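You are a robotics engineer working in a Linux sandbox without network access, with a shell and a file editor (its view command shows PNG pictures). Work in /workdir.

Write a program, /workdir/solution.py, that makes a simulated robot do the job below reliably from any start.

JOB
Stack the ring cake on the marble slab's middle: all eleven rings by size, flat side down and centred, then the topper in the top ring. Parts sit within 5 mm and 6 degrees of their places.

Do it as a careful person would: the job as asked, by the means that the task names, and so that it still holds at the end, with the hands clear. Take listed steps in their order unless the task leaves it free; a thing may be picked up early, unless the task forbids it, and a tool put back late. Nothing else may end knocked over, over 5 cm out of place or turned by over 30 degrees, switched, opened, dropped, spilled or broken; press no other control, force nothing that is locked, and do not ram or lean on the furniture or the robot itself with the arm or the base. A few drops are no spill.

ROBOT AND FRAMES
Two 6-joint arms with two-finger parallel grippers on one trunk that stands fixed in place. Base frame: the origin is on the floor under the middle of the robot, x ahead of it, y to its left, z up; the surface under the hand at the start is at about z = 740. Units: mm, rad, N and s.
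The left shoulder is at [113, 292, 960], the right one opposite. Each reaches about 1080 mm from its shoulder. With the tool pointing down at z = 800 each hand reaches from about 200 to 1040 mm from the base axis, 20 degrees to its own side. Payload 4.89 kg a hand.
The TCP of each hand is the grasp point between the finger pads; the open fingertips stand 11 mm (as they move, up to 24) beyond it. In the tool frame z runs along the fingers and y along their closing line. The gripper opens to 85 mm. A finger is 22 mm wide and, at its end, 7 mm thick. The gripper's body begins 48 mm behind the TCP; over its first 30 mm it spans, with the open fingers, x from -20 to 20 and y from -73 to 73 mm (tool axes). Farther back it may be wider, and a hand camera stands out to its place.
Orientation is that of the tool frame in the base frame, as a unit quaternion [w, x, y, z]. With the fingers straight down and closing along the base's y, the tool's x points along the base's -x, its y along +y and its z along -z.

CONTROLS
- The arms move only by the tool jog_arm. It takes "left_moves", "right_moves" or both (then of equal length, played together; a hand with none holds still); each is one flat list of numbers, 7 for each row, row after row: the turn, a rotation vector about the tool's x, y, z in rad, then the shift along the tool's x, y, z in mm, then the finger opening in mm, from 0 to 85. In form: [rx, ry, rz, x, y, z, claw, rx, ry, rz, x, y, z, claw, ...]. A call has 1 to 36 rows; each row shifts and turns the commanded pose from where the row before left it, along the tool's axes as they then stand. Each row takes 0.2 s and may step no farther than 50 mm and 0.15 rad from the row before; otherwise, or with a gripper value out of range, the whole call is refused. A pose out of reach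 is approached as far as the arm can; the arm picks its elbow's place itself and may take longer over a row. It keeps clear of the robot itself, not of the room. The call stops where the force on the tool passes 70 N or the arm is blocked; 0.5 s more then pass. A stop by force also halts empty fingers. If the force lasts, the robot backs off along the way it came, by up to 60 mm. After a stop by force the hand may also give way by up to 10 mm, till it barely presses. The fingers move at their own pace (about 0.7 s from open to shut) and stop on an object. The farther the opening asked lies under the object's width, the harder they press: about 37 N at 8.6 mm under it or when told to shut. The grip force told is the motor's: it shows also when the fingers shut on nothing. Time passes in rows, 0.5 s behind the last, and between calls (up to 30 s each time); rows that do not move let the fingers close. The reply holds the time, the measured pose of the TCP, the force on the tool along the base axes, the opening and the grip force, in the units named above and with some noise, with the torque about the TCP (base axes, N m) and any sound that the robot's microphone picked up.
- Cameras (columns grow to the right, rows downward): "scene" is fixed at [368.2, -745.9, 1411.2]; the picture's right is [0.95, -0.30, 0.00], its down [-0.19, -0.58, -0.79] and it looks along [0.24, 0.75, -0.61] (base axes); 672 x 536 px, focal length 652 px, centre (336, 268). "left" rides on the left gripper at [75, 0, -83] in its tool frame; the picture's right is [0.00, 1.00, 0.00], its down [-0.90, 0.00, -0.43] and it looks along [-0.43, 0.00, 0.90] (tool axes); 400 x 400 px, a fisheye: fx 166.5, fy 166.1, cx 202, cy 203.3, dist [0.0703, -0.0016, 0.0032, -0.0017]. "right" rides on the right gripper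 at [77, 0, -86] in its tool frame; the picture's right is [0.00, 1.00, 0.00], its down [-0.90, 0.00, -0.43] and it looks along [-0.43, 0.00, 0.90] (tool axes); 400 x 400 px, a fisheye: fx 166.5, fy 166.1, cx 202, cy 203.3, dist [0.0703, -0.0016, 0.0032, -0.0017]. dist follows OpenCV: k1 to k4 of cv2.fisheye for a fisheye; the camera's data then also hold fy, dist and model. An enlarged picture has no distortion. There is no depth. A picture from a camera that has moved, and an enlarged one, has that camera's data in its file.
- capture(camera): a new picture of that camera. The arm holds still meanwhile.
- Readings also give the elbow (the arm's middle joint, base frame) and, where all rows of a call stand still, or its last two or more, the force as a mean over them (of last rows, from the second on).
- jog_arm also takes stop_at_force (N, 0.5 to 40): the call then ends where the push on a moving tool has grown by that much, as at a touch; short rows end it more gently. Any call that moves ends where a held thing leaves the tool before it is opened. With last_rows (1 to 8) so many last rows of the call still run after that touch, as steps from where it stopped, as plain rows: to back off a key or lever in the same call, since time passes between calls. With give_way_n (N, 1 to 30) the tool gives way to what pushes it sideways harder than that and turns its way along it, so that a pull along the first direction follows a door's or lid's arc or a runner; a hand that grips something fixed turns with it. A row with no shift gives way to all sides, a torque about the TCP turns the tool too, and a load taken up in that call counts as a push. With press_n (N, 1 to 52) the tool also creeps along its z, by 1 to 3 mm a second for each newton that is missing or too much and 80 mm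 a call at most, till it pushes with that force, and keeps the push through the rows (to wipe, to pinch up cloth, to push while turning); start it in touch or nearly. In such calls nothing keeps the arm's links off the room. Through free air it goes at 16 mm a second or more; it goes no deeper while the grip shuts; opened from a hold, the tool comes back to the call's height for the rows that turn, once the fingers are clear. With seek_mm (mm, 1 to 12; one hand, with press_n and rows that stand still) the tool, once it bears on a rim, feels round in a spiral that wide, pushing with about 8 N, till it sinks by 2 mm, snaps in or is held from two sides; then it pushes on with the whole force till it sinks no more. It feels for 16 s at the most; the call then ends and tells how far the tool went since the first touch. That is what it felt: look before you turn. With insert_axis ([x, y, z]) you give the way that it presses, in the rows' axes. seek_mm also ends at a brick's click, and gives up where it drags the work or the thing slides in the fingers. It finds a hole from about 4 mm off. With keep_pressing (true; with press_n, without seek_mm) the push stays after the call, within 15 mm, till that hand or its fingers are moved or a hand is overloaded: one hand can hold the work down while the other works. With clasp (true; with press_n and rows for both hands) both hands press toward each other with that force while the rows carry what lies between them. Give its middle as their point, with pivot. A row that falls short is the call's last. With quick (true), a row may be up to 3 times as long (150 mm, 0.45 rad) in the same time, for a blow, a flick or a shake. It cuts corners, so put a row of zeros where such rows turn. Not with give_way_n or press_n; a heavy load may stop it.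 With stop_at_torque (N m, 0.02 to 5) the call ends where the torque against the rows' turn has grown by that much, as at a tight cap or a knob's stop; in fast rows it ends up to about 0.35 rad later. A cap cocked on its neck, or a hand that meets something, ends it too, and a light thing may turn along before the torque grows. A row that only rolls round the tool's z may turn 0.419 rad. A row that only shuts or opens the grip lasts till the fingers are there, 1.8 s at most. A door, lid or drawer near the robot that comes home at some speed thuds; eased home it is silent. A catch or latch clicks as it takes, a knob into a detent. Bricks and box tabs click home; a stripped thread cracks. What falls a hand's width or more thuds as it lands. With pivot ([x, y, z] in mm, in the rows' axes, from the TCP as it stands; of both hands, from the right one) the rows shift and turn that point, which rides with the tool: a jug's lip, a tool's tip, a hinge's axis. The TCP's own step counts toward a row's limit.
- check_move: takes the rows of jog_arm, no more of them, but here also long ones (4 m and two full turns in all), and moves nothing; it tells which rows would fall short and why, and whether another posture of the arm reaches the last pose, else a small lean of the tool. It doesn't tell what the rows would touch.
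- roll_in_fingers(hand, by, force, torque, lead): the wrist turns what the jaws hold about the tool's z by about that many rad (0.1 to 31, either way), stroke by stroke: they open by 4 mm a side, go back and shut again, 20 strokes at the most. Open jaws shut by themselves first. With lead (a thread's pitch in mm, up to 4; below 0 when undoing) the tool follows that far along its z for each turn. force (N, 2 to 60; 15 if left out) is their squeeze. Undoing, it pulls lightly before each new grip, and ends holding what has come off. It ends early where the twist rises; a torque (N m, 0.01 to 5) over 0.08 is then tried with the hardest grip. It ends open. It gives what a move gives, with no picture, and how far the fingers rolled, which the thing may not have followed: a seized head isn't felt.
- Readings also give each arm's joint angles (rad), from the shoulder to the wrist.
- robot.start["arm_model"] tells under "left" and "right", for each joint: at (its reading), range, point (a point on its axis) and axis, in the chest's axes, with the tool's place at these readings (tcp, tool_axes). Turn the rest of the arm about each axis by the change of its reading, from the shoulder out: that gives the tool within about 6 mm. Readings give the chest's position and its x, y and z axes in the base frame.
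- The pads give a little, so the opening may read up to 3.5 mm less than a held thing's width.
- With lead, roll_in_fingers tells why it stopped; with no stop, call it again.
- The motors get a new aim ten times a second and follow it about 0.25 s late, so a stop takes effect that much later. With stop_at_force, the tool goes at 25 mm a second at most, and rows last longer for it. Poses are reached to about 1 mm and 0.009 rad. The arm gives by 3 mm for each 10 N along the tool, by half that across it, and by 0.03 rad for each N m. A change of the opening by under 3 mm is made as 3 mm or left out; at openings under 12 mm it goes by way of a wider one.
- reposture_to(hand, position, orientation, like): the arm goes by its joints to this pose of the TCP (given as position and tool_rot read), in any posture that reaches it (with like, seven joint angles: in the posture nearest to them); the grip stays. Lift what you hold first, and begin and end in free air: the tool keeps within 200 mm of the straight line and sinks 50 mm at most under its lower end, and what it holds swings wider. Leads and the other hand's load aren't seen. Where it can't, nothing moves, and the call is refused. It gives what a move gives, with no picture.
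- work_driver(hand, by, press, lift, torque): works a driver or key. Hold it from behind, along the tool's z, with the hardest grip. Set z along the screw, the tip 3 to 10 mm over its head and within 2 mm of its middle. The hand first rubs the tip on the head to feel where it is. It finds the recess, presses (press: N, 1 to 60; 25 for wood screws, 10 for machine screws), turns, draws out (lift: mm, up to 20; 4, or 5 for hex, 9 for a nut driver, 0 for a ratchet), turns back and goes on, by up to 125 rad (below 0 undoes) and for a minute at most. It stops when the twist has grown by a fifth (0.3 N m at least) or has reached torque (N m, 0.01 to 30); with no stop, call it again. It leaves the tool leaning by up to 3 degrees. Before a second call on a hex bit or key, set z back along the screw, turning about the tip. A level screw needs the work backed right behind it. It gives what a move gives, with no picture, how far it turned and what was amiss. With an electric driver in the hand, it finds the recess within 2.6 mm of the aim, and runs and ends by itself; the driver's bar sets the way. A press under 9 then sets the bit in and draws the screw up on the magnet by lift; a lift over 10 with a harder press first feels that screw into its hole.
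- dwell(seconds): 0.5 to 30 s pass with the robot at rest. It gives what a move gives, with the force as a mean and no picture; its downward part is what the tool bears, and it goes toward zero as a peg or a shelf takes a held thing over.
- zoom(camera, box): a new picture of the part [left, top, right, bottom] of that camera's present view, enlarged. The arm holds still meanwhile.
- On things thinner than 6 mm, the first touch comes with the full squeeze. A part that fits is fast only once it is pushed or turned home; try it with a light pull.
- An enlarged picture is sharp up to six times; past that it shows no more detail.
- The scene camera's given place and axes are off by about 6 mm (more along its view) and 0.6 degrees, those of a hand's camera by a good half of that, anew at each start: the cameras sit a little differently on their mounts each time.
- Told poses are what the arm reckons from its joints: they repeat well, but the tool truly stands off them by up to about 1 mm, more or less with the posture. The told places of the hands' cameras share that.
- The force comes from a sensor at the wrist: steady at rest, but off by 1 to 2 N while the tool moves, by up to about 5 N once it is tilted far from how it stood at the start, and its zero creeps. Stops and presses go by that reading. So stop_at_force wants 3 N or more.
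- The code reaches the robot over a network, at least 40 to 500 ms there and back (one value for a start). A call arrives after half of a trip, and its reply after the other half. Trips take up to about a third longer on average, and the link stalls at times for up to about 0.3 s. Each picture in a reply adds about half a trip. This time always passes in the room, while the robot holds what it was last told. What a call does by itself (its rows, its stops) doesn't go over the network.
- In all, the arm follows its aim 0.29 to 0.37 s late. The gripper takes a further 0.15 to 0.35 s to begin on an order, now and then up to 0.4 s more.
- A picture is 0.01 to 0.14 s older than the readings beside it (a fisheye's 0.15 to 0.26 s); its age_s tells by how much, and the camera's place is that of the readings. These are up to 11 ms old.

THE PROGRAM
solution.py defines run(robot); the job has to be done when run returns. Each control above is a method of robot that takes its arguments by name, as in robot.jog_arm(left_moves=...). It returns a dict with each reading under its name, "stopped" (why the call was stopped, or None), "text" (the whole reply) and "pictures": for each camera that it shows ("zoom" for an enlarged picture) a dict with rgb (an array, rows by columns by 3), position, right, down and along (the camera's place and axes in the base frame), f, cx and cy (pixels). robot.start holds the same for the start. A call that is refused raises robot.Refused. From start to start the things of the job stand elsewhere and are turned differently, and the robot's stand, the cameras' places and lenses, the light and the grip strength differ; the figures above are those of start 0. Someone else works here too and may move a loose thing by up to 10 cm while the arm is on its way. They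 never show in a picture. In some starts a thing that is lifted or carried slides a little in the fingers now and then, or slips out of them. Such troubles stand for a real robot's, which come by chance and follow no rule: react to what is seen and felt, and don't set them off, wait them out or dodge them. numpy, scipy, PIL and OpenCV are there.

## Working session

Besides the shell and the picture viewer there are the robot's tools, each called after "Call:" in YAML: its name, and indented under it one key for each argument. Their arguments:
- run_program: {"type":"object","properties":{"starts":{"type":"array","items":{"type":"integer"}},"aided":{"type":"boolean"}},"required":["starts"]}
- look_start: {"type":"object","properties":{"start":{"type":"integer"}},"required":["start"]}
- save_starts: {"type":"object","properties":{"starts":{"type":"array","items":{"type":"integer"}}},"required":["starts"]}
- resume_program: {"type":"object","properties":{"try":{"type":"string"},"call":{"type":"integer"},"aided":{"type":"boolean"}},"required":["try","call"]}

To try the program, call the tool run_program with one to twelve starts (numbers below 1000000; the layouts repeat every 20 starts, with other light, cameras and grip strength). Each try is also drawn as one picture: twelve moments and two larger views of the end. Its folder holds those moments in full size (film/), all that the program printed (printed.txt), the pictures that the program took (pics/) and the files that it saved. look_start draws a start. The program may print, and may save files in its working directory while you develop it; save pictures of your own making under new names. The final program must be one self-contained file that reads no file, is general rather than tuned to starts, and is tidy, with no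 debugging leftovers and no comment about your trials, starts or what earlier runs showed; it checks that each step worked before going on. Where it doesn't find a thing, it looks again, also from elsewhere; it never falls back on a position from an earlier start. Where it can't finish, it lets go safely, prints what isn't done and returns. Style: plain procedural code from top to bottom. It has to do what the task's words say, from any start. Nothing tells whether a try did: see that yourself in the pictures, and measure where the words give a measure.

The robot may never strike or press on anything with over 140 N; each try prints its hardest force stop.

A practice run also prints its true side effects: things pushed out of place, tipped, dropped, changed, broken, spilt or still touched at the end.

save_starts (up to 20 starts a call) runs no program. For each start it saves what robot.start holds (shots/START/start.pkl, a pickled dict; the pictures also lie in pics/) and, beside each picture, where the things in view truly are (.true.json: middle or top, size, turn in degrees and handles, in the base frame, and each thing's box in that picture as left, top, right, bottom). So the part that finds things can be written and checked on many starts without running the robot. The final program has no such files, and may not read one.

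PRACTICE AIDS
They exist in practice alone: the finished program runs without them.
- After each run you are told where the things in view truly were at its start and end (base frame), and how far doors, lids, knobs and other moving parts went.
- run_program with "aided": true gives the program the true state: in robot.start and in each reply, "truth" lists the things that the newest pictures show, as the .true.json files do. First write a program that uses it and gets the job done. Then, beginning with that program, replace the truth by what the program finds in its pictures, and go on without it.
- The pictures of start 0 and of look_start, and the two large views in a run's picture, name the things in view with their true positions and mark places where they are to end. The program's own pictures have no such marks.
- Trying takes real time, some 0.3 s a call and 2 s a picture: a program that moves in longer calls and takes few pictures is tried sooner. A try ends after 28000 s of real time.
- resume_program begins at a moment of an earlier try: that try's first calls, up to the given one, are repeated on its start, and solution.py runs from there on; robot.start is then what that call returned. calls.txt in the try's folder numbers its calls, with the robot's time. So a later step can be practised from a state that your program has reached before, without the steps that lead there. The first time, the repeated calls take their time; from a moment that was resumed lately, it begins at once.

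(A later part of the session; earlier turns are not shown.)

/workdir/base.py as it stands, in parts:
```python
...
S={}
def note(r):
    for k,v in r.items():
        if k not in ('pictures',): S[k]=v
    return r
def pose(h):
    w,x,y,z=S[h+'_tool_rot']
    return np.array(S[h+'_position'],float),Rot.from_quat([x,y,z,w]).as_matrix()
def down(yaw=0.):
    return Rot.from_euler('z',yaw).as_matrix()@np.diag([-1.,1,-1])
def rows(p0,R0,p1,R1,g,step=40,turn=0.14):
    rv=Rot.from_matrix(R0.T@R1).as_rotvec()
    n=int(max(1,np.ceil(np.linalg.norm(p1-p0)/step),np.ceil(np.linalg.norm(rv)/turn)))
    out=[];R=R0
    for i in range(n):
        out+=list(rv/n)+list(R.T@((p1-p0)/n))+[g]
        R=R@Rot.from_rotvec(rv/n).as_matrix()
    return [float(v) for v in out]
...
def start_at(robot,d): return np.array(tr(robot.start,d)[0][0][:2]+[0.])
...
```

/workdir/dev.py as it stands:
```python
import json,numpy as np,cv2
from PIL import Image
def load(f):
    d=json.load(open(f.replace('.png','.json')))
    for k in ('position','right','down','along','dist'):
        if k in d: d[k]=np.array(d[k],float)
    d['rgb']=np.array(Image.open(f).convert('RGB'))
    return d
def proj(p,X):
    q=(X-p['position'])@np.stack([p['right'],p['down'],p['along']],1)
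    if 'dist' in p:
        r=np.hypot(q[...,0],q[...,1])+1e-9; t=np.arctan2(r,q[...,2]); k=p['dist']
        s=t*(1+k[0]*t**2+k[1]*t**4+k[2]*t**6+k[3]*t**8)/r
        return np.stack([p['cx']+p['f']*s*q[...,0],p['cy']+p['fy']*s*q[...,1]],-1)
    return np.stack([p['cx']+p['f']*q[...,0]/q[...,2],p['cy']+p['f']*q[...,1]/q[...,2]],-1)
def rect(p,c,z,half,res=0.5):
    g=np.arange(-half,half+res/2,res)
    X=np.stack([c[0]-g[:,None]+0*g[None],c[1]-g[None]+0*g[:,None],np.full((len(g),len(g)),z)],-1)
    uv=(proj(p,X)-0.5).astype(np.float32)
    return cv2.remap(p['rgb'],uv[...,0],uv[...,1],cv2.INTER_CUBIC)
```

```bash
cd /workdir; grep -E "===|>>>|grip 1|stopped" runs/008_start0/printed.txt | cut -c1-120 ; cat > t1.py <<'EOF'
from dev import *
import glob
fs=sorted(glob.glob('runs/008_start0/pics/*zoom.png'))
cs=[(680,432),(698,-271),(565,294),(568,-131)]*2
ims=[]
for f,c in zip(fs,cs):
    p=load(f)
    im=rect(p,c,752,90,0.45); 
    a=im.astype(float); s=(a[...,0]-a[...,2])/(a.sum(-1)+20)
    m=(s>0.13).astype(np.uint8)
    cn,hi=cv2.findContours(m,cv2.RETR_CCOMP,cv2.CHAIN_APPROX_NONE)
    out=[]
    for k,h in zip(cn,hi[0]):
        if len(k)>400 and h[3]>=0:
            e=cv2.fitEllipse(k); out.append((np.round(np.array(e[1])*0.45,1).tolist(),round(e[2])))
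    print(f,out)
EOF
python3 t1.py
```

```text
===== right 110 14 0.7 0
right grip 14 w 16.0 F 5.1 [0.1, -0.1, 0.6] [0.01, 0.03, 0.02] [713.9, -167.5, 769.1] t 6.1 None
right grip 14 w 15.1 F 4.8 [0.2, 0.0, 0.5] [-0.01, 0.02, 0.02] [713.9, -167.5, 769.1] t 7.7 None
right grip 14 w 23.5 F 0.0 [0.2, -0.3, 0.4] [0.03, 0.02, 0.01] [713.9, -167.6, 769.1] t 9.8 stopped in row 1 (right hand
===== right 110 14 4 0
right grip 14 w 14.8 F 4.1 [0.2, 0.0, 0.7] [0.02, 0.03, 0.03] [714.1, -167.4, 771.9] t 17.8 None
right grip 14 w 14.3 F 2.5 [0.3, -0.3, 0.7] [0.06, 0.04, 0.03] [714.1, -167.4, 771.9] t 18.8 None
right grip 14 w 14.3 F 1.7 [0.0, -0.1, 0.7] [0.03, 0.03, 0.02] [714.1, -167.4, 771.9] t 19.9 None
===== right 110 14 7 0
right grip 14 w 14.0 F 0.3 [0.1, -0.1, 0.6] [-0.01, 0.02, 0.03] [714.1, -167.2, 774.9] t 27.4 None
right grip 14 w 14.0 F 0.2 [0.5, 0.0, 0.4] [-0.02, 0.07, 0.02] [714.1, -167.2, 774.9] t 28.4 None
right grip 14 w 14.0 F 0.1 [0.4, 0.0, 0.3] [-0.02, 0.06, 0.02] [714.1, -167.2, 774.9] t 29.4 None
===== right 110 14 10 0
right grip 14 w 14.0 F 0.1 [0.4, 0.1, 0.6] [0.01, 0.06, 0.02] [714.1, -168.4, 778.1] t 37.2 None
right grip 14 w 14.0 F 0.1 [0.0, 0.2, 0.9] [0.0, 0.0, 0.02] [714.1, -168.4, 778.1] t 38.1 None
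right grip 14 w 14.0 F 0.0 [0.3, -0.1, 0.9] [0.03, 0.04, 0.03] [714.1, -168.4, 778.1] t 39.2 None
===== right 110 14 12.5 0
right grip 14 w 14.0 F 0.2 [0.1, -0.3, 0.4] [0.05, 0.01, 0.03] [714.3, -167.5, 780.2] t 46.7 None
right grip 14 w 14.0 F 0.1 [0.2, -0.1, 0.4] [0.02, 0.02, 0.03] [714.3, -167.5, 780.2] t 47.7 None
right grip 14 w 14.0 F 0.1 [0.1, -0.3, 0.4] [0.05, 0.0, 0.03] [714.3, -167.5, 780.2] t 48.7 None
===== left 150 12 0.7 0
left grip 12 w 15.1 F 10.9 [0.0, -0.1, 0.2] [0.01, -0.01, -0.02] [680.0, 365.7, 769.2] t 57.4 None
left grip 12 w 14.0 F 6.7 [-0.3, 0.0, 0.2] [0.0, -0.03, 0.01] [680.0, 365.8, 769.2] t 58.4 None
left grip 12 w 13.7 F 5.8 [-0.6, 0.1, 0.2] [0.0, -0.07, 0.02] [680.0, 365.7, 769.2] t 59.4 None
>>> 150 12 [([680.0, 431.0, 774.0], 2)] [-0.19, -0.25, -0.58] 13.7 5.4
===== right 140 12 0.7 0
right grip 12 w 15.1 F 11.0 [-0.1, -0.4, 0.5] [0.06, -0.02, 0.04] [698.2, -332.8, 769.4] t 84.3 None
right grip 12 w 14.3 F 7.4 [0.0, -0.1, 0.9] [0.01, -0.02, 0.01] [698.2, -332.8, 769.4] t 85.2 None
right grip 12 w 14.0 F 6.1 [0.1, -0.3, 0.7] [0.04, 0.0, 0.01] [698.2, -332.8, 769.4] t 86.3 None
>>> 140 12 [([698.0, -271.0, 774.0], 2)] [0.22, -0.13, -1.04] 13.7 5.3
===== left 130 13 0.7 40
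left grip 13 w 14.3 F 3.1 [-2.2, 0.4, 2.8] [-0.05, -0.51, -0.05] [580.6, 237.0, 770.3] t 111.4 None
left grip 13 w 14.0 F 2.0 [-2.2, 0.6, 3.1] [-0.08, -0.54, -0.03] [580.6, 237.0, 770.3] t 112.4 None
left grip 13 w 14.3 F 3.0 [-2.4, 0.3, 2.7] [-0.04, -0.56, -0.04] [580.6, 237.0, 770.3] t 114.3 stopped in row 1 (left ha
>>> 130 13 [([570.0, 292.0, 752.0], 0)] [-1.7, 0.17, 2.02] 12.3 0.1
left go [580.5 237.3 771.2] err [-0.1 -0.3 19.5] [-0.0014 -0.0002 -0.0038] w 12.3 F 0.1 [-1.9, 0.1, 2.4] [-0.04, -0.49, 
===== right 120 13 0.7 40
right grip 13 w 15.1 F 5.8 [1.9, -1.1, 1.7] [0.1, 0.17, -0.03] [583.9, -182.6, 770.9] t 139.8 None
right grip 13 w 14.3 F 4.1 [2.1, -1.1, 1.5] [0.12, 0.16, -0.04] [583.9, -182.6, 770.9] t 140.8 None
right grip 13 w 14.3 F 2.8 [2.0, -0.7, 1.4] [0.11, 0.15, -0.03] [583.9, -182.6, 770.9] t 141.8 None
right go [ 583.5 -182.7  795.2] err [-0.4  0.2 -0.4] [ 0.0021 -0.0066  0.0056] w 13.7 F 2.3 [1.7, -0.7, -0.4] [0.09, 0.1
>>> 120 13 [([578.0, -131.0, 763.0], 11)] [1.93, -0.78, -0.48] 13.7 1.7
===== left 150 11 0.7 0
left grip 11 w 14.8 F 13.5 [0.4, -0.5, 0.3] [0.07, 0.04, -0.01] [680.1, 365.0, 768.7] t 166.6 None
left grip 11 w 13.2 F 8.8 [0.3, -0.6, 0.3] [0.09, 0.04, 0.0] [680.1, 365.0, 768.7] t 167.6 None
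left grip 11 w 13.2 F 7.7 [0.3, -0.6, 0.3] [0.08, 0.05, -0.02] [680.1, 365.0, 768.7] t 168.6 None
>>> 150 11 [([679.0, 432.0, 774.0], 2)] [-0.23, 0.18, -0.67] 12.3 6.5
===== right 140 11 0.7 0
right grip 11 w 14.8 F 12.4 [0.2, -0.4, 1.0] [0.09, 0.03, 0.0] [698.1, -332.5, 768.7] t 194.3 None
right grip 11 w 14.0 F 9.4 [0.2, -0.4, 0.8] [0.1, 0.02, -0.02] [698.1, -332.5, 768.7] t 195.2 None
right grip 11 w 13.7 F 7.5 [0.5, -0.2, 1.2] [0.09, 0.04, -0.01] [698.1, -332.5, 768.7] t 196.3 None
>>> 140 11 [([698.0, -271.0, 776.0], 1)] [0.09, -0.38, -0.44] 12.9 5.9
===== left 130 12 0.7 0
left grip 12 w 14.3 F 8.1 [-0.2, -0.2, 0.5] [0.04, -0.02, -0.01] [565.1, 236.9, 769.5] t 221.2 None
left grip 12 w 13.7 F 5.1 [0.1, -0.3, 0.7] [0.07, 0.0, -0.02] [565.1, 236.9, 769.5] t 222.2 None
left grip 12 w 13.2 F 4.4 [-0.2, -0.5, 0.5] [0.09, -0.03, -0.02] [565.1, 236.9, 769.5] t 223.2 None
>>> 130 12 [([563.0, 293.0, 763.0], 12)] [-0.17, -0.25, -0.26] 13.2 4.3
===== right 120 12 0.7 0
right grip 12 w 13.7 F 7.9 [0.3, -0.6, 0.6] [0.09, 0.03, 0.02] [567.3, -182.8, 768.6] t 248.1 None
right grip 12 w 13.7 F 6.5 [0.3, -0.5, 0.8] [0.08, 0.03, 0.02] [567.3, -182.8, 768.6] t 249.1 None
right grip 12 w 13.2 F 5.8 [0.6, -0.5, 0.8] [0.05, 0.06, 0.02] [567.3, -182.8, 768.6] t 250.0 None
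>>> 120 12 [([570.0, -132.0, 752.0], 0)] [0.13, -0.54, 0.06] 11.2 0.0
right go [ 568.  -182.7  769.8] err [ 0.6  0.3 20.4] [-0.006  0.002  0.   ] w 11.2 F 0.0 [0.7, -0.6, 0.4] [0.09, 0.07, 0
runs/008_start0/pics/066_zoom.png [([111.1, 111.6], 150)]
runs/008_start0/pics/084_zoom.png [([103.5, 105.2], 164)]
runs/008_start0/pics/102_zoom.png [([87.6, 93.1], 174)]
runs/008_start0/pics/118_zoom.png [([84.7, 86.1], 161)]
runs/008_start0/pics/134_zoom.png [([105.1, 111.4], 174)]
runs/008_start0/pics/150_zoom.png [([100.7, 105.1], 178)]
runs/008_start0/pics/166_zoom.png [([87.5, 93.2], 170)]
runs/008_start0/pics/183_zoom.png [([81.9, 86.0], 171)]
```

```bash
cd /workdir; sed -n '1,20p' runs/008_start0/printed.txt | cut -c1-330; sed -n '/===== left 130 13/,/===== right 120 13/p' runs/008_start0/printed.txt | cut -c1-330
```

```text
===== right 110 14 0.7 0
right go [ 714.  -167.7  818.8] err [-0.2  0.2 -0. ] [0.    0.    0.002] w 28.3 F 0.1 [-0.1, 0.1, 0.6] [-0.02, -0.02, 0.04] t 2.3 None []
right go [ 714.  -167.7  772.8] err [-0.1  0.4  0.2] [ 0.    -0.002  0.   ] w 28.3 F 0.0 [0.0, 0.2, 0.8] [-0.05, -0.01, 0.03] t 3.5 None []
right go [ 714.  -167.7  768.8] err [0.  0.2 0.3] [ 0.    -0.002  0.   ] w 20.4 F 0.0 [0.3, -0.2, 0.2] [0.0, 0.04, 0.01] t 4.9 None []
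right grip 14 w 16.0 F 5.1 [0.1, -0.1, 0.6] [0.01, 0.03, 0.02] [713.9, -167.5, 769.1] t 6.1 None
right grip 14 w 15.1 F 4.8 [0.2, 0.0, 0.5] [-0.01, 0.02, 0.02] [713.9, -167.5, 769.1] t 7.7 None
right grip 14 w 23.5 F 0.0 [0.2, -0.3, 0.4] [0.03, 0.02, 0.01] [713.9, -167.6, 769.1] t 9.8 stopped in row 1 (right hand): the held thing left the tool; the commanded pose is now the measured one
right grip 28 w 27.7 F 0.0 [0.2, -0.2, 0.2] [0.01, 0.02, 0.01] [713.8, -167.6, 769.1] t 11.2 None
right go [ 714.  -167.7  838.8] err [-0.2  0.3  0.1] [ 0.    -0.002  0.002] w 27.7 F 0.2 [0.2, -0.1, -0.4] [0.0, 0.01, 0.02] t 12.4 None []
===== right 110 14 4 0
right go [ 714.  -167.7  822.1] err [-0.1  0.1  0.1] [-0.002 -0.002  0.002] w 27.7 F 0.1 [0.1, -0.2, 0.4] [0.04, 0.02, 0.02] t 13.4 None []
right go [ 714.  -167.7  776.1] err [-0.2 -0.8 -0.1] [ 0.002  0.006 -0.006] w 27.7 F 0.0 [0.3, 0.0, 0.4] [0.0, 0.03, 0.03] t 14.6 None []
right go [ 714.  -167.7  772.1] err [ 0.1  0.3 -0.3] [ 0.    -0.002  0.002] w 19.6 F 0.0 [0.3, 0.1, 0.6] [0.01, 0.05, 0.03] t 16.4 None []
right grip 14 w 14.8 F 4.1 [0.2, 0.0, 0.7] [0.02, 0.03, 0.03] [714.1, -167.4, 771.9] t 17.8 None
right grip 14 w 14.3 F 2.5 [0.3, -0.3, 0.7] [0.06, 0.04, 0.03] [714.1, -167.4, 771.9] t 18.8 None
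right grip 14 w 14.3 F 1.7 [0.0, -0.1, 0.7] [0.03, 0.03, 0.02] [714.1, -167.4, 771.9] t 19.9 None
right grip 28 w 28.0 F 0.0 [0.3, 0.0, 0.7] [0.01, 0.03, 0.03] [714.1, -167.4, 771.8] t 21.3 None
right go [ 714.  -167.7  842.1] err [0.1 0.2 0.1] [ 0.    -0.004  0.002] w 28.0 F 0.2 [0.3, -0.3, -0.2] [0.05, 0.02, -0.01] t 22.5 None []
===== right 110 14 7 0
right go [ 714.  -167.7  825.1] err [0.  0.3 0.1] [0.002 0.006 0.002] w 28.0 F 0.1 [0.1, -0.2, 0.3] [0.05, 0.01, 0.02] t 23.5 None []
===== left 130 13 0.7 40
left go [580.5 237.3 820.2] err [-0.1 -0.4 -0.1] [-0.0014 -0.0021 -0.0038] w 28.3 F 0.0 [-1.5, 0.2, 2.3] [-0.05, -0.44, -0.09] t 107.4 None []
left go [580.5 237.3 774.2] err [ 0.1 -0.1  0.2] [-0.0005 -0.0002  0.0044] w 28.3 F 0.1 [-1.6, 0.4, 2.9] [-0.06, -0.51, -0.05] t 108.6 None []
left go [580.5 237.3 770.2] err [ 0.1 -0.3 -0. ] [-0.0014 -0.0002 -0.0038] w 20.4 F 0.2 [-2.1, 0.4, 2.8] [-0.06, -0.55, -0.05] t 110.0 None []
left grip 13 w 14.3 F 3.1 [-2.2, 0.4, 2.8] [-0.05, -0.51, -0.05] [580.6, 237.0, 770.3] t 111.4 None
left grip 13 w 14.0 F 2.0 [-2.2, 0.6, 3.1] [-0.08, -0.54, -0.03] [580.6, 237.0, 770.3] t 112.4 None
left grip 13 w 14.3 F 3.0 [-2.4, 0.3, 2.7] [-0.04, -0.56, -0.04] [580.6, 237.0, 770.3] t 114.3 stopped in row 1 (left hand): the held thing left the tool; the commanded pose is now the measured one
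left go [580.5 237.3 795.2] err [ 0.2  0.9 -0.2] [-0.0032 -0.0021 -0.0031] w 14.0 F 1.9 [-1.5, 0.0, 1.6] [-0.04, -0.43, -0.12] t 116.1 None []
>>> 130 13 [([570.0, 292.0, 752.0], 0)] [-1.7, 0.17, 2.02] 12.3 0.1
left go [580.5 237.3 771.2] err [-0.1 -0.3 19.5] [-0.0014 -0.0002 -0.0038] w 12.3 F 0.1 [-1.9, 0.1, 2.4] [-0.04, -0.49, -0.09] t 127.7 stopped in row 1 (left hand): the held thing left the tool; the commanded pose is now the measured one []
left go [580.5 237.3 771.2] err [ 0.4 -0.6  1.7] [-0.0021 -0.0002 -0.0056] w 13.7 F 3.6 [-1.0, -0.3, 7.0] [-0.1, -0.53, -0.02] t 129.1 None []
left grip 28 w 28.3 F 0.1 [-1.7, 0.6, 3.3] [-0.09, -0.56, -0.04] [580.8, 236.9, 771.8] t 130.9 None
left go [580.5 237.3 840.2] err [-0.4 -0.2 -0.9] [ 0.0058 -0.004   0.0043] w 28.3 F 0.1 [-2.0, 0.2, 2.1] [-0.05, -0.47, -0.1] t 132.1 None []
left go [641. 294. 880.] err [0.4 0.6 0.5] [-0.006  0.006  0.   ] w 28.3 F 0.0 [-0.3, -0.1, 0.3] [-0.02, -0.06, -0.01] t 133.8 None []
===== right 120 13 0.7 40
```

```bash
cd /workdir; cat base.py > solution.py; cat >> solution.py <<'EOF'
def log(tag,robot,h,fn):
    t=S['clock']; r=note(fn()); 
    print(f"  {tag} dt {S['clock']-t:.1f} w {S[h+'_gripper_width']} F {S[h+'_finger_force']}", r['stopped'] or '', [l for l in r['text'].split('\n') if ':' not in l[:22]])
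def hold(robot,h,d,side,g,mode):
    print('=====',h,d,g,mode)
    c=start_at(robot,d)
    R=down()
    p=c+[0,side*(d/2-8.3),744.7+24.1]
    for q,gg,st in ((p+Z*50,28,40),(p+Z*4,28,40),(p,20,2)):
        note(robot.jog_arm(**{h+'_moves':rows(*pose(h),q,R,gg,st)}))
    J=lambda m:(lambda:robot.jog_arm(**{h+'_moves':m}))
    log('grip',robot,h,J([0,0,0,0,0,0,g]))
    for i in range(8):
        if mode=='dwell': log('dwell',robot,h,lambda:robot.dwell(seconds=0.5))
        if mode=='rows': log('row',robot,h,J([0,0,0,0,0,0,g]))
        if mode=='move': log('move',robot,h,J([0,0,0,0.3*(-1)**i,0,0,g]))
    log('open',robot,h,J([0,0,0,0,0,0,28]))
    note(robot.jog_arm(**{h+'_moves':rows(*pose(h),p+Z*70,R,28)}))
def run(robot):
    note(robot.start)
    h='right'
    J=lambda m:(lambda:robot.jog_arm(**{h+'_moves':m}))
    for g in (20,20,19,19,18,18,17,17,16,15,14,14,13,13,12,12,11,11,10,10,20,12,12,12,12,20,11.5,11.5,11.5,20,12.5,12.5,20,12,20,12,20,12,20,12,20,12,20,12,16,12,16,12,16,12,16,12):
        log(f'free {g}',robot,h,J([0,0,0,0,0,0,g]))
    hold(robot,'right',120,-1,14,'rows')
    hold(robot,'right',110,-1,14,'move')
    hold(robot,'right',140,-1,14,'dwell')
    hold(robot,'right',140,-1,12,'move')
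    hold(robot,'right',90,-1,12,'rows')
    hold(robot,'left',100,-1,13,'move')
    hold(robot,'left',130,-1,13,'rows')
    hold(robot,'left',150,-1,12,'dwell')
EOF
```

```text
(no output)
```

Call:
run_program:
  starts: [0]
  aided: true

```text
start 0: the program ran to its end; ended at 203 s after 164 calls; force stops 0; side effects: cake ring4 broken; picture: runs/009_start0/film.png
truly, at the start (base frame, mm): marble cake slab middle [552.0, 62.0, 749.0], turned -91.0 degrees; cake ring middle [680.0, 432.0, 752.0], turned 94.0 degrees; cake ring middle [698.0, -271.0, 752.0], turned 130.0 degrees; cake ring middle [565.0, 294.0, 752.0], turned 174.0 degrees; cake ring middle [568.0, -131.0, 752.0], turned -150.0 degrees; cake ring middle [714.0, -121.0, 752.0], turned -110.0 degrees; cake ring middle [714.0, 284.0, 752.0], turned -66.0 degrees; cake ring middle [563.0, -305.0, 752.0], turned -30.0 degrees; cake ring middle [533.0, 453.0, 752.0], turned 14.0 degrees; cake ring middle [680.0, 432.0, 752.0], turned 54.0 degrees; cake ring middle [698.0, -271.0, 752.0], turned 90.0 degrees; cake ring middle [565.0, 294.0, 752.0], turned 134.0 degrees; chocolate topper middle [513.0, -221.0, 765.0], turned 90.0 degrees; grey baking sheet middle [626.0, 369.0, 744.0], turned -86.0 degrees; black baking sheet middle [638.0, -205.0, 744.0], turned -90.0 degrees; ring cake leaflet middle [917.0, 95.0, 873.0], turned -89.0 degrees
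truly, at the end (base frame, mm): marble cake slab middle [552.0, 62.0, 749.0], turned -91.0 degrees; cake ring middle [680.0, 432.0, 752.0], turned 94.0 degrees; cake ring middle [699.0, -271.0, 752.0], turned 129.0 degrees; cake ring middle [564.0, 294.0, 752.0], turned 175.0 degrees; cake ring middle [568.0, -131.0, 752.0], turned -150.0 degrees; cake ring middle [715.0, -121.0, 752.0], turned -111.0 degrees; cake ring middle [714.0, 284.0, 752.0], turned -66.0 degrees; cake ring middle [564.0, -305.0, 752.0], turned -32.0 degrees; cake ring middle [533.0, 453.0, 752.0], turned 14.0 degrees; cake ring middle [680.0, 432.0, 752.0], turned 54.0 degrees; cake ring middle [698.0, -271.0, 752.0], turned 90.0 degrees; cake ring middle [565.0, 294.0, 752.0], turned 134.0 degrees; chocolate topper middle [513.0, -221.0, 765.0], turned 90.0 degrees; grey baking sheet middle [626.0, 369.0, 744.0], turned -86.0 degrees; black baking sheet middle [638.0, -205.0, 744.0], turned -90.0 degrees; white prep bowl middle [654.0, -647.0, 758.0], turned 90.0 degrees
 ["right joints allow a turn about the tool's z of: [3.142, -2.793]"]
===== left 100 13 move
  grip dt 1.2 w 15.7 F 8.0  ["left joints allow a turn about the tool's z of: [2.967, -2.967]"]
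  move dt 1.0 w 14.8 F 4.2  ["left joints allow a turn about the tool's z of: [2.967, -2.967]"]
  move dt 1.0 w 14.3 F 3.9  ["left joints allow a turn about the tool's z of: [2.967, -2.967]"]
  move dt 1.0 w 14.3 F 3.9  ["left joints allow a turn about the tool's z of: [2.967, -2.967]"]
  move dt 1.0 w 14.3 F 3.8  ["left joints allow a turn about the tool's z of: [2.967, -2.967]"]
  move dt 0.9 w 14.3 F 4.1  ["left joints allow a turn about the tool's z of: [2.967, -2.967]"]
  move dt 1.0 w 14.3 F 3.9  ["left joints allow a turn about the tool's z of: [2.967, -2.967]"]
  move dt 1.0 w 14.3 F 3.9  ["left joints allow a turn about the tool's z of: [2.967, -2.967]"]
  move dt 1.0 w 14.3 F 3.8  ["left joints allow a turn about the tool's z of: [2.967, -2.967]"]
  open dt 1.4 w 28.0 F 0.1  ["left joints allow a turn about the tool's z of: [2.967, -2.967]"]
===== left 130 13 rows
  grip dt 1.3 w 15.1 F 6.4  ["left joints allow a turn about the tool's z of: [3.142, -2.967]"]
  row dt 1.0 w 14.3 F 4.1  ["left joints allow a turn about the tool's z of: [3.142, -2.967]"]
  row dt 1.0 w 14.3 F 3.5  ["left joints allow a turn about the tool's z of: [3.142, -2.967]"]
  row dt 1.0 w 14.3 F 3.2  ["left joints allow a turn about the tool's z of: [3.142, -2.967]"]
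  row dt 1.0 w 14.0 F 3.3  ["left joints allow a turn about the tool's z of: [3.142, -2.967]"]
  row dt 1.0 w 14.0 F 3.3  ["left joints allow a turn about the tool's z of: [3.142, -2.967]"]
  row dt 1.0 w 14.0 F 2.9  ["left joints allow a turn about the tool's z of: [3.142, -2.967]"]
  row dt 0.9 w 14.0 F 2.9  ["left joints allow a turn about the tool's z of: [3.142, -2.967]"]
  row dt 1.0 w 14.0 F 3.0  ["left joints allow a turn about the tool's z of: [3.142, -2.967]"]
  open dt 1.4 w 28.0 F 0.1  ["left joints allow a turn about the tool's z of: [3.142, -2.967]"]
===== left 150 12 dwell
  grip dt 1.4 w 14.8 F 9.7  ["left joints allow a turn about the tool's z of: [2.793, -3.142]"]
  dwell dt 1.1 w 14.0 F 6.3  []
  dwell dt 1.2 w 13.7 F 5.7  []
  dwell dt 1.1 w 13.7 F 5.5  []
  dwell dt 1.2 w 13.7 F 5.4  []
  dwell dt 1.1 w 13.7 F 5.1  []
  dwell dt 1.2 w 13.7 F 6.0  []
  dwell dt 1.1 w 13.7 F 6.2  []
  dwell dt 1.2 w 13.7 F 5.4  []
  open dt 1.4 w 28.3 F 0.0  ["left joints allow a turn about the tool's z of: [2.793, -3.142]"]
```

```bash
cd /workdir; sed -e 's/\[.*//' runs/009_start0/printed.txt | awk '/=====/{printf "\n%s\n",$0; next} {gsub(/ +/," "); printf "%s|",$0}' | sed -e 's/ dt / t/g; s/ w / w/g; s/ F / F/g'| head -12
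```

```text
 free 20 t1.5 w19.9 F0.0 | free 20 t1.0 w19.9 F0.1 | free 19 t1.0 w19.9 F0.0 | free 19 t1.0 w19.9 F0.0 | free 18 t1.6 w17.1 F0.0 | free 18 t1.0 w17.1 F0.0 | free 17 t1.0 w17.1 F0.0 | free 17 t1.0 w17.1 F0.1 | free 16 t1.0 w17.1 F0.1 | free 15 t1.6 w14.0 F0.0 | free 14 t1.0 w14.0 F0.0 | free 14 t0.9 w14.0 F0.1 | free 13 t1.0 w14.0 F0.1 | free 13 t1.0 w14.0 F0.1 | free 12 t1.6 w11.2 F0.1 | free 12 t1.0 w11.2 F0.1 | free 11 t1.0 w11.2 F0.0 | free 11 t0.9 w11.2 F0.0 | free 10 t1.8 w10.1 F0.1 | free 10 t1.0 w10.1 F0.0 | free 20 t1.3 w19.9 F0.1 | free 12 t1.5 w12.0 F0.0 | free 12 t1.0 w12.0 F0.1 | free 12 t1.0 w12.0 F0.1 | free 12 t0.9 w12.0 F0.0 | free 20 t1.4 w19.9 F0.1 | free 11.5 t1.4 w11.2 F0.0 | free 11.5 t1.0 w11.2 F0.0 | free 11.5 t1.0 w11.2 F0.0 | free 20 t1.4 w19.9 F0.1 | free 12.5 t1.7 w12.0 F0.1 | free 12.5 t1.0 w12.0 F0.1 | free 20 t1.2 w19.9 F0.2 | free 12 t1.4 w12.0 F0.1 | free 20 t1.4 w19.9 F0.1 | free 12 t1.4 w12.0 F0.1 | free 20 t1.4 w19.9 F0.1 | free 12 t1.4 w12.0 F0.1 | free 20 t1.4 w19.9 F0.0 | free 12 t1.1 w12.0 F0.0 | free 20 t1.4 w19.9 F0.0 | free 12 t1.4 w12.0 F0.0 | free 20 t1.4 w19.9 F0.1 | free 12 t1.4 w12.0 F0.1 | free 16 t1.6 w16.0 F0.0 | free 12 t1.4 w12.0 F0.0 | free 16 t1.6 w16.0 F0.1 | free 12 t1.4 w12.0 F0.1 | free 16 t1.6 w16.0 F0.1 | free 12 t1.4 w12.0 F0.1 | free 16 t1.6 w16.0 F0.1 | free 12 t1.5 w12.0 F0.0 |
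===== right 120 14 rows
 grip t1.6 w15.7 F4.8 | row t1.0 w15.1 F2.7 | row t1.0 w14.8 F2.3 | row t0.9 w14.8 F2.3 | row t1.0 w14.8 F2.6 | row t1.0 w14.8 F1.9 | row t1.0 w14.8 F2.7 | row t1.0 w14.8 F2.3 | row t1.2 w14.8 F2.3 | open t1.4 w27.7 F0.1 |
===== right 110 14 move
 grip t1.4 w16.0 F5.1 | move t1.6 w15.1 F4.7 | move t1.0 w14.8 F3.6 | move t1.7 w14.3 F9.2 stopped in row 1 (right hand): the held thing left the tool; the commanded pose is now the measured one | move t1.0 w14.3 F2.0 | move t1.0 w14.3 F1.0 | move t0.9 w14.3 F1.3 | move t1.0 w14.3 F0.8 | move t1.0 w14.3 F0.8 | open t1.2 w28.0 F0.0 |
===== right 140 14 dwell
 grip t1.3 w16.0 F5.1 | dwell t1.2 w15.1 F4.0 | dwell t1.2 w15.1 F2.7 | dwell t1.1 w14.8 F2.6 | dwell t1.1 w14.8 F2.7 | dwell t1.2 w14.8 F1.8 | dwell t1.2 w14.8 F2.3 | dwell t1.1 w14.8 F2.0 | dwell t1.2 w14.8 F1.9 | open t1.6 w27.7 F0.0 |
===== right 140 12 move
 grip t1.4 w15.1 F11.5 | move t1.0 w14.0 F7.2 | move t0.9 w13.7 F6.2 | move t1.0 w13.7 F5.8 | move t1.0 w13.7 F5.9 | move t1.0 w13.7 F5.0 | move t1.0 w13.7 F5.4 | move t1.0 w13.7 F5.2 | move t1.0 w13.7 F5.2 | open t1.4 w28.0 F0.2 |
===== right 90 12 rows
 grip t1.8 w14.8 F9.3 | row t0.9 w14.0 F6.8 | row t1.0 w14.0 F5.9 | row t1.0 w14.0 F5.8 | row t1.0 w14.0 F6.0 | row t1.0 w14.0 F5.6 | row t1.0 w14.0 F5.2 | row t0.9 w13.7 F5.7 | row t1.0 w13.7 F5.4 | open t1.4 w28.3 F0.1 |
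===== left 100 13 move
```

```bash
cd /workdir; cat base.py > solution.py; cat >> solution.py <<'EOF'
def log(tag,robot,h,fn):
    t=S['clock']; r=note(fn()); 
    print(f"{tag} t{S['clock']-t:.1f} w{S[h+'_gripper_width']} F{S[h+'_finger_force']}"+('*STOP*' if r['stopped'] else ''),end=' | ')
def hold(robot,h,d,side,g,mode,clear=0.7,pre=20):
    print('\n=====',h,d,g,mode,clear,end='  ')
    c=start_at(robot,d)
    R=down()
    p=c+[0,side*(d/2-8.3),744+clear+24.1]
    for q,gg,st in ((p+Z*50,28,40),(p+Z*4,28,40),(p,pre,2)):
        note(robot.jog_arm(**{h+'_moves':rows(*pose(h),q,R,gg,st)}))
    J=lambda m:(lambda:robot.jog_arm(**{h+'_moves':m}))
    log('',robot,h,J([0,0,0,0,0,0,g]))
    for i in range(5):
        if mode=='dwell': log('',robot,h,lambda:robot.dwell(seconds=0.5))
        if mode=='rows': log('',robot,h,J([0,0,0,0,0,0,g]))
    note(robot.jog_arm(**{h+'_moves':[0,0,0,0,0,0,28]}))
    note(robot.jog_arm(**{h+'_moves':rows(*pose(h),p+Z*70,R,28)}))
def run(robot):
    note(robot.start)
    hold(robot,'right',110,-1,14,'dwell')
    hold(robot,'right',110,1,14,'dwell')
    hold(robot,'right',110,1,14,'rows')
    for cl in (0.3,2,4,6,8,10,12):
        hold(robot,'right',120,-1,14 if cl<7 else 12,'dwell',cl)
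    for d in (90,140,120):
        hold(robot,'right',d,-1,14,'rows')
        hold(robot,'right',d,1,14,'rows')
    for d in (80,100,130,150):
        hold(robot,'left',d,-1,14,'rows')
        hold(robot,'left',d,-1,15,'rows')
    hold(robot,'right',110,-1,12,'rows')
EOF
```

```text
(no output)
```

Call:
run_program:
  starts: [0]
  aided: true

```text
start 0: the program ran to its end; ended at 337 s after 275 calls; force stops 0; side effects: cake ring3 broken; cake ring4 broken; cake ring6 broken; picture: runs/010_start0/film.png
truly, at the start (base frame, mm): marble cake slab middle [552.0, 62.0, 749.0], turned -91.0 degrees; cake ring middle [680.0, 432.0, 752.0], turned 94.0 degrees; cake ring middle [698.0, -271.0, 752.0], turned 130.0 degrees; cake ring middle [565.0, 294.0, 752.0], turned 174.0 degrees; cake ring middle [568.0, -131.0, 752.0], turned -150.0 degrees; cake ring middle [714.0, -121.0, 752.0], turned -110.0 degrees; cake ring middle [714.0, 284.0, 752.0], turned -66.0 degrees; cake ring middle [563.0, -305.0, 752.0], turned -30.0 degrees; cake ring middle [533.0, 453.0, 752.0], turned 14.0 degrees; cake ring middle [680.0, 432.0, 752.0], turned 54.0 degrees; cake ring middle [698.0, -271.0, 752.0], turned 90.0 degrees; cake ring middle [565.0, 294.0, 752.0], turned 134.0 degrees; chocolate topper middle [513.0, -221.0, 765.0], turned 90.0 degrees; grey baking sheet middle [626.0, 369.0, 744.0], turned -86.0 degrees; black baking sheet middle [638.0, -205.0, 744.0], turned -90.0 degrees; ring cake leaflet middle [917.0, 95.0, 873.0], turned -89.0 degrees
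truly, at the end (base frame, mm): marble cake slab middle [552.0, 62.0, 749.0], turned -91.0 degrees; cake ring middle [679.0, 432.0, 752.0], turned 95.0 degrees; cake ring middle [699.0, -270.0, 752.0], turned 131.0 degrees; cake ring middle [564.0, 294.0, 752.0], turned 175.0 degrees; cake ring middle [573.0, -127.0, 748.0], turned -151.0 degrees; cake ring middle [716.0, -109.0, 749.0], turned -111.0 degrees; cake ring middle [714.0, 284.0, 752.0], turned -66.0 degrees; cake ring middle [564.0, -304.0, 752.0], turned -29.0 degrees; cake ring middle [532.0, 453.0, 752.0], turned 15.0 degrees; cake ring middle [680.0, 432.0, 752.0], turned 54.0 degrees; cake ring middle [698.0, -271.0, 752.0], turned 90.0 degrees; cake ring middle [565.0, 294.0, 752.0], turned 134.0 degrees; chocolate topper middle [513.0, -221.0, 765.0], turned 90.0 degrees; grey baking sheet middle [626.0, 369.0, 744.0], turned -86.0 degrees; black baking sheet middle [638.0, -205.0, 744.0], turned -90.0 degrees; ring cake leaflet middle [917.0, 95.0, 873.0], turned -89.0 degrees
 t1.1 w11.5 F0.4 |  t1.2 w11.5 F0.1 |  t1.1 w11.5 F0.0 | 
===== right 120 12 dwell 10   t1.6 w11.5 F0.1 |  t1.2 w11.5 F0.1 |  t1.1 w11.5 F0.1 |  t1.2 w11.5 F0.1 |  t1.1 w11.5 F0.1 |  t1.2 w11.5 F0.1 | 
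===== right 120 12 dwell 12   t1.4 w11.5 F0.1 |  t1.2 w11.5 F0.1 |  t1.1 w11.5 F0.1 |  t1.2 w11.5 F0.0 |  t1.2 w11.5 F0.1 |  t1.1 w11.5 F0.0 | 
===== right 90 14 rows 0.7   t1.4 w15.7 F6.1 |  t0.9 w15.1 F3.4 |  t1.0 w14.8 F2.8 |  t1.0 w14.8 F2.7 |  t1.0 w14.8 F2.8 |  t1.0 w14.8 F3.1 | 
===== right 90 14 rows 0.7   t1.4 w16.0 F4.8 |  t1.7 w14.3 F32.8 |  t0.8 w14.8 F3.4*STOP* |  t1.0 w14.3 F2.1 |  t1.0 w14.3 F1.7 |  t1.0 w14.3 F1.6 | 
===== right 140 14 rows 0.7   t1.2 w16.0 F5.4 |  t1.0 w15.7 F3.3 |  t1.0 w15.1 F3.0 |  t1.0 w15.1 F2.3 |  t0.9 w15.1 F2.7 |  t1.0 w14.8 F2.1 | 
===== right 140 14 rows 0.7   t1.4 w16.0 F6.7 |  t1.0 w15.1 F4.3 |  t1.0 w15.1 F3.6 |  t1.0 w14.8 F2.7 |  t1.0 w14.8 F2.5 |  t1.0 w14.8 F2.4 | 
===== right 120 14 rows 0.7   t1.2 w14.3 F0.0 |  t1.0 w14.3 F0.1 |  t1.1 w14.3 F0.0 |  t1.0 w14.3 F0.0 |  t1.0 w14.3 F0.1 |  t1.0 w14.3 F0.0 | 
===== right 120 14 rows 0.7   t1.4 w14.0 F0.7 |  t1.0 w14.0 F0.4 |  t1.0 w14.0 F0.8 |  t0.9 w14.0 F0.7 |  t1.0 w14.0 F0.4 |  t1.0 w14.0 F0.4 | 
===== left 80 14 rows 0.7   t1.2 w16.0 F5.1 |  t1.0 w15.7 F3.1 |  t1.6 w15.1 F2.8 |  t1.0 w15.1 F3.0 |  t1.0 w15.1 F2.7 |  t1.0 w15.1 F2.8 | 
===== left 80 15 rows 0.7   t1.4 w16.5 F3.9 |  t1.0 w15.7 F3.0 |  t1.0 w15.7 F1.8 |  t1.0 w15.7 F1.8 |  t1.0 w15.7 F1.9 |  t1.0 w15.7 F1.8 | 
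===== left 100 14 rows 0.7   t1.4 w16.0 F4.7 |  t1.0 w15.7 F3.1 |  t1.6 w14.8 F2.2 |  t1.0 w14.8 F2.1 |  t1.0 w14.8 F1.9 |  t1.0 w14.8 F2.1 | 
===== left 100 15 rows 0.7   t1.3 w16.5 F4.5 |  t1.0 w15.7 F2.9 |  t1.0 w15.7 F2.3 |  t1.0 w15.7 F2.0 |  t1.0 w15.7 F1.3 |  t0.9 w15.7 F1.8 | 
===== left 130 14 rows 0.7   t1.4 w15.7 F4.2 |  t1.0 w15.1 F2.4 |  t0.9 w15.1 F2.2 |  t1.0 w14.8 F2.2 |  t1.0 w14.8 F1.6 |  t1.0 w14.8 F2.0 | 
===== left 130 15 rows 0.7   t1.3 w16.0 F3.4 |  t1.0 w15.7 F1.9 |  t0.9 w15.1 F2.3 |  t1.0 w15.1 F1.3 |  t1.0 w15.1 F2.1 |  t1.0 w15.1 F1.2 | 
===== left 150 14 rows 0.7   t1.3 w16.0 F5.4 |  t1.0 w15.1 F3.9 |  t1.0 w15.1 F2.4 |  t1.0 w14.8 F2.5 |  t1.0 w14.8 F2.3 |  t1.0 w14.8 F2.3 | 
===== left 150 15 rows 0.7   t1.4 w16.0 F3.9 |  t1.0 w15.7 F2.5 |  t1.0 w15.1 F2.1 |  t1.0 w15.1 F2.0 |  t1.0 w15.1 F1.8 |  t1.0 w15.1 F1.4 | 
===== right 110 12 rows 0.7   t1.4 w12.0 F0.9 |  t1.0 w12.0 F1.5 |  t1.0 w12.0 F0.5 |  t1.0 w12.0 F1.2 |  t1.0 w12.0 F0.8 |  t0.9 w12.0 F0.5 |
```

```bash
cd /workdir; head -11 runs/010_start0/printed.txt
```

```text
===== right 110 14 dwell 0.7   t1.2 w16.0 F5.2 |  t1.2 w15.7 F6.5 |  t1.1 w14.8 F4.0 |  t1.2 w23.5 F0.1 |  t1.1 w14.3 F2.5 |  t1.2 w14.3 F1.6 | 
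===== right 110 14 dwell 0.7   t1.4 w14.8 F2.1 |  t1.1 w14.3 F1.4 |  t1.2 w14.3 F1.5 |  t1.1 w14.3 F1.3 |  t1.2 w14.3 F1.1 |  t1.1 w14.3 F1.3 | 
===== right 110 14 rows 0.7   t2.0 w17.9 F0.3*STOP* |  t0.9 w14.3 F1.7 |  t1.0 w14.3 F1.3 |  t1.0 w14.3 F0.9 |  t1.0 w14.3 F1.4 |  t1.0 w14.3 F0.9 | 
===== right 120 14 dwell 0.3   t1.4 w15.7 F3.8 |  t1.1 w15.1 F2.6 |  t1.2 w15.1 F2.4 |  t1.1 w14.8 F2.0 |  t1.2 w13.2 F36.6 |  t1.2 w14.8 F2.1 | 
===== right 120 14 dwell 2   t2.2 w23.5 F0.1*STOP* |  t1.1 w14.8 F1.9 |  t1.2 w14.3 F1.5 |  t1.1 w14.3 F1.4 |  t1.2 w14.3 F1.0 |  t1.1 w14.3 F1.1 | 
===== right 120 14 dwell 4   t1.4 w14.8 F2.6 |  t1.1 w14.0 F1.0 |  t1.2 w11.2 F24.0 |  t1.2 w13.7 F0.2 |  t1.1 w13.7 F0.1 |  t1.2 w13.7 F0.3 | 
===== right 120 14 dwell 6   t1.2 w13.7 F0.0 |  t1.2 w13.7 F0.2 |  t1.1 w13.7 F0.0 |  t1.2 w13.7 F0.0 |  t1.1 w13.7 F0.1 |  t1.2 w13.7 F0.1 | 
===== right 120 12 dwell 8   t1.3 w11.5 F0.1 |  t1.2 w11.5 F0.2 |  t1.2 w11.5 F0.5 |  t1.1 w11.5 F0.4 |  t1.2 w11.5 F0.1 |  t1.1 w11.5 F0.0 | 
===== right 120 12 dwell 10   t1.6 w11.5 F0.1 |  t1.2 w11.5 F0.1 |  t1.1 w11.5 F0.1 |  t1.2 w11.5 F0.1 |  t1.1 w11.5 F0.1 |  t1.2 w11.5 F0.1 | 
===== right 120 12 dwell 12   t1.4 w11.5 F0.1 |  t1.2 w11.5 F0.1 |  t1.1 w11.5 F0.1 |  t1.2 w11.5 F0.0 |  t1.2 w11.5 F0.1 |  t1.1 w11.5 F0.0 | 
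```

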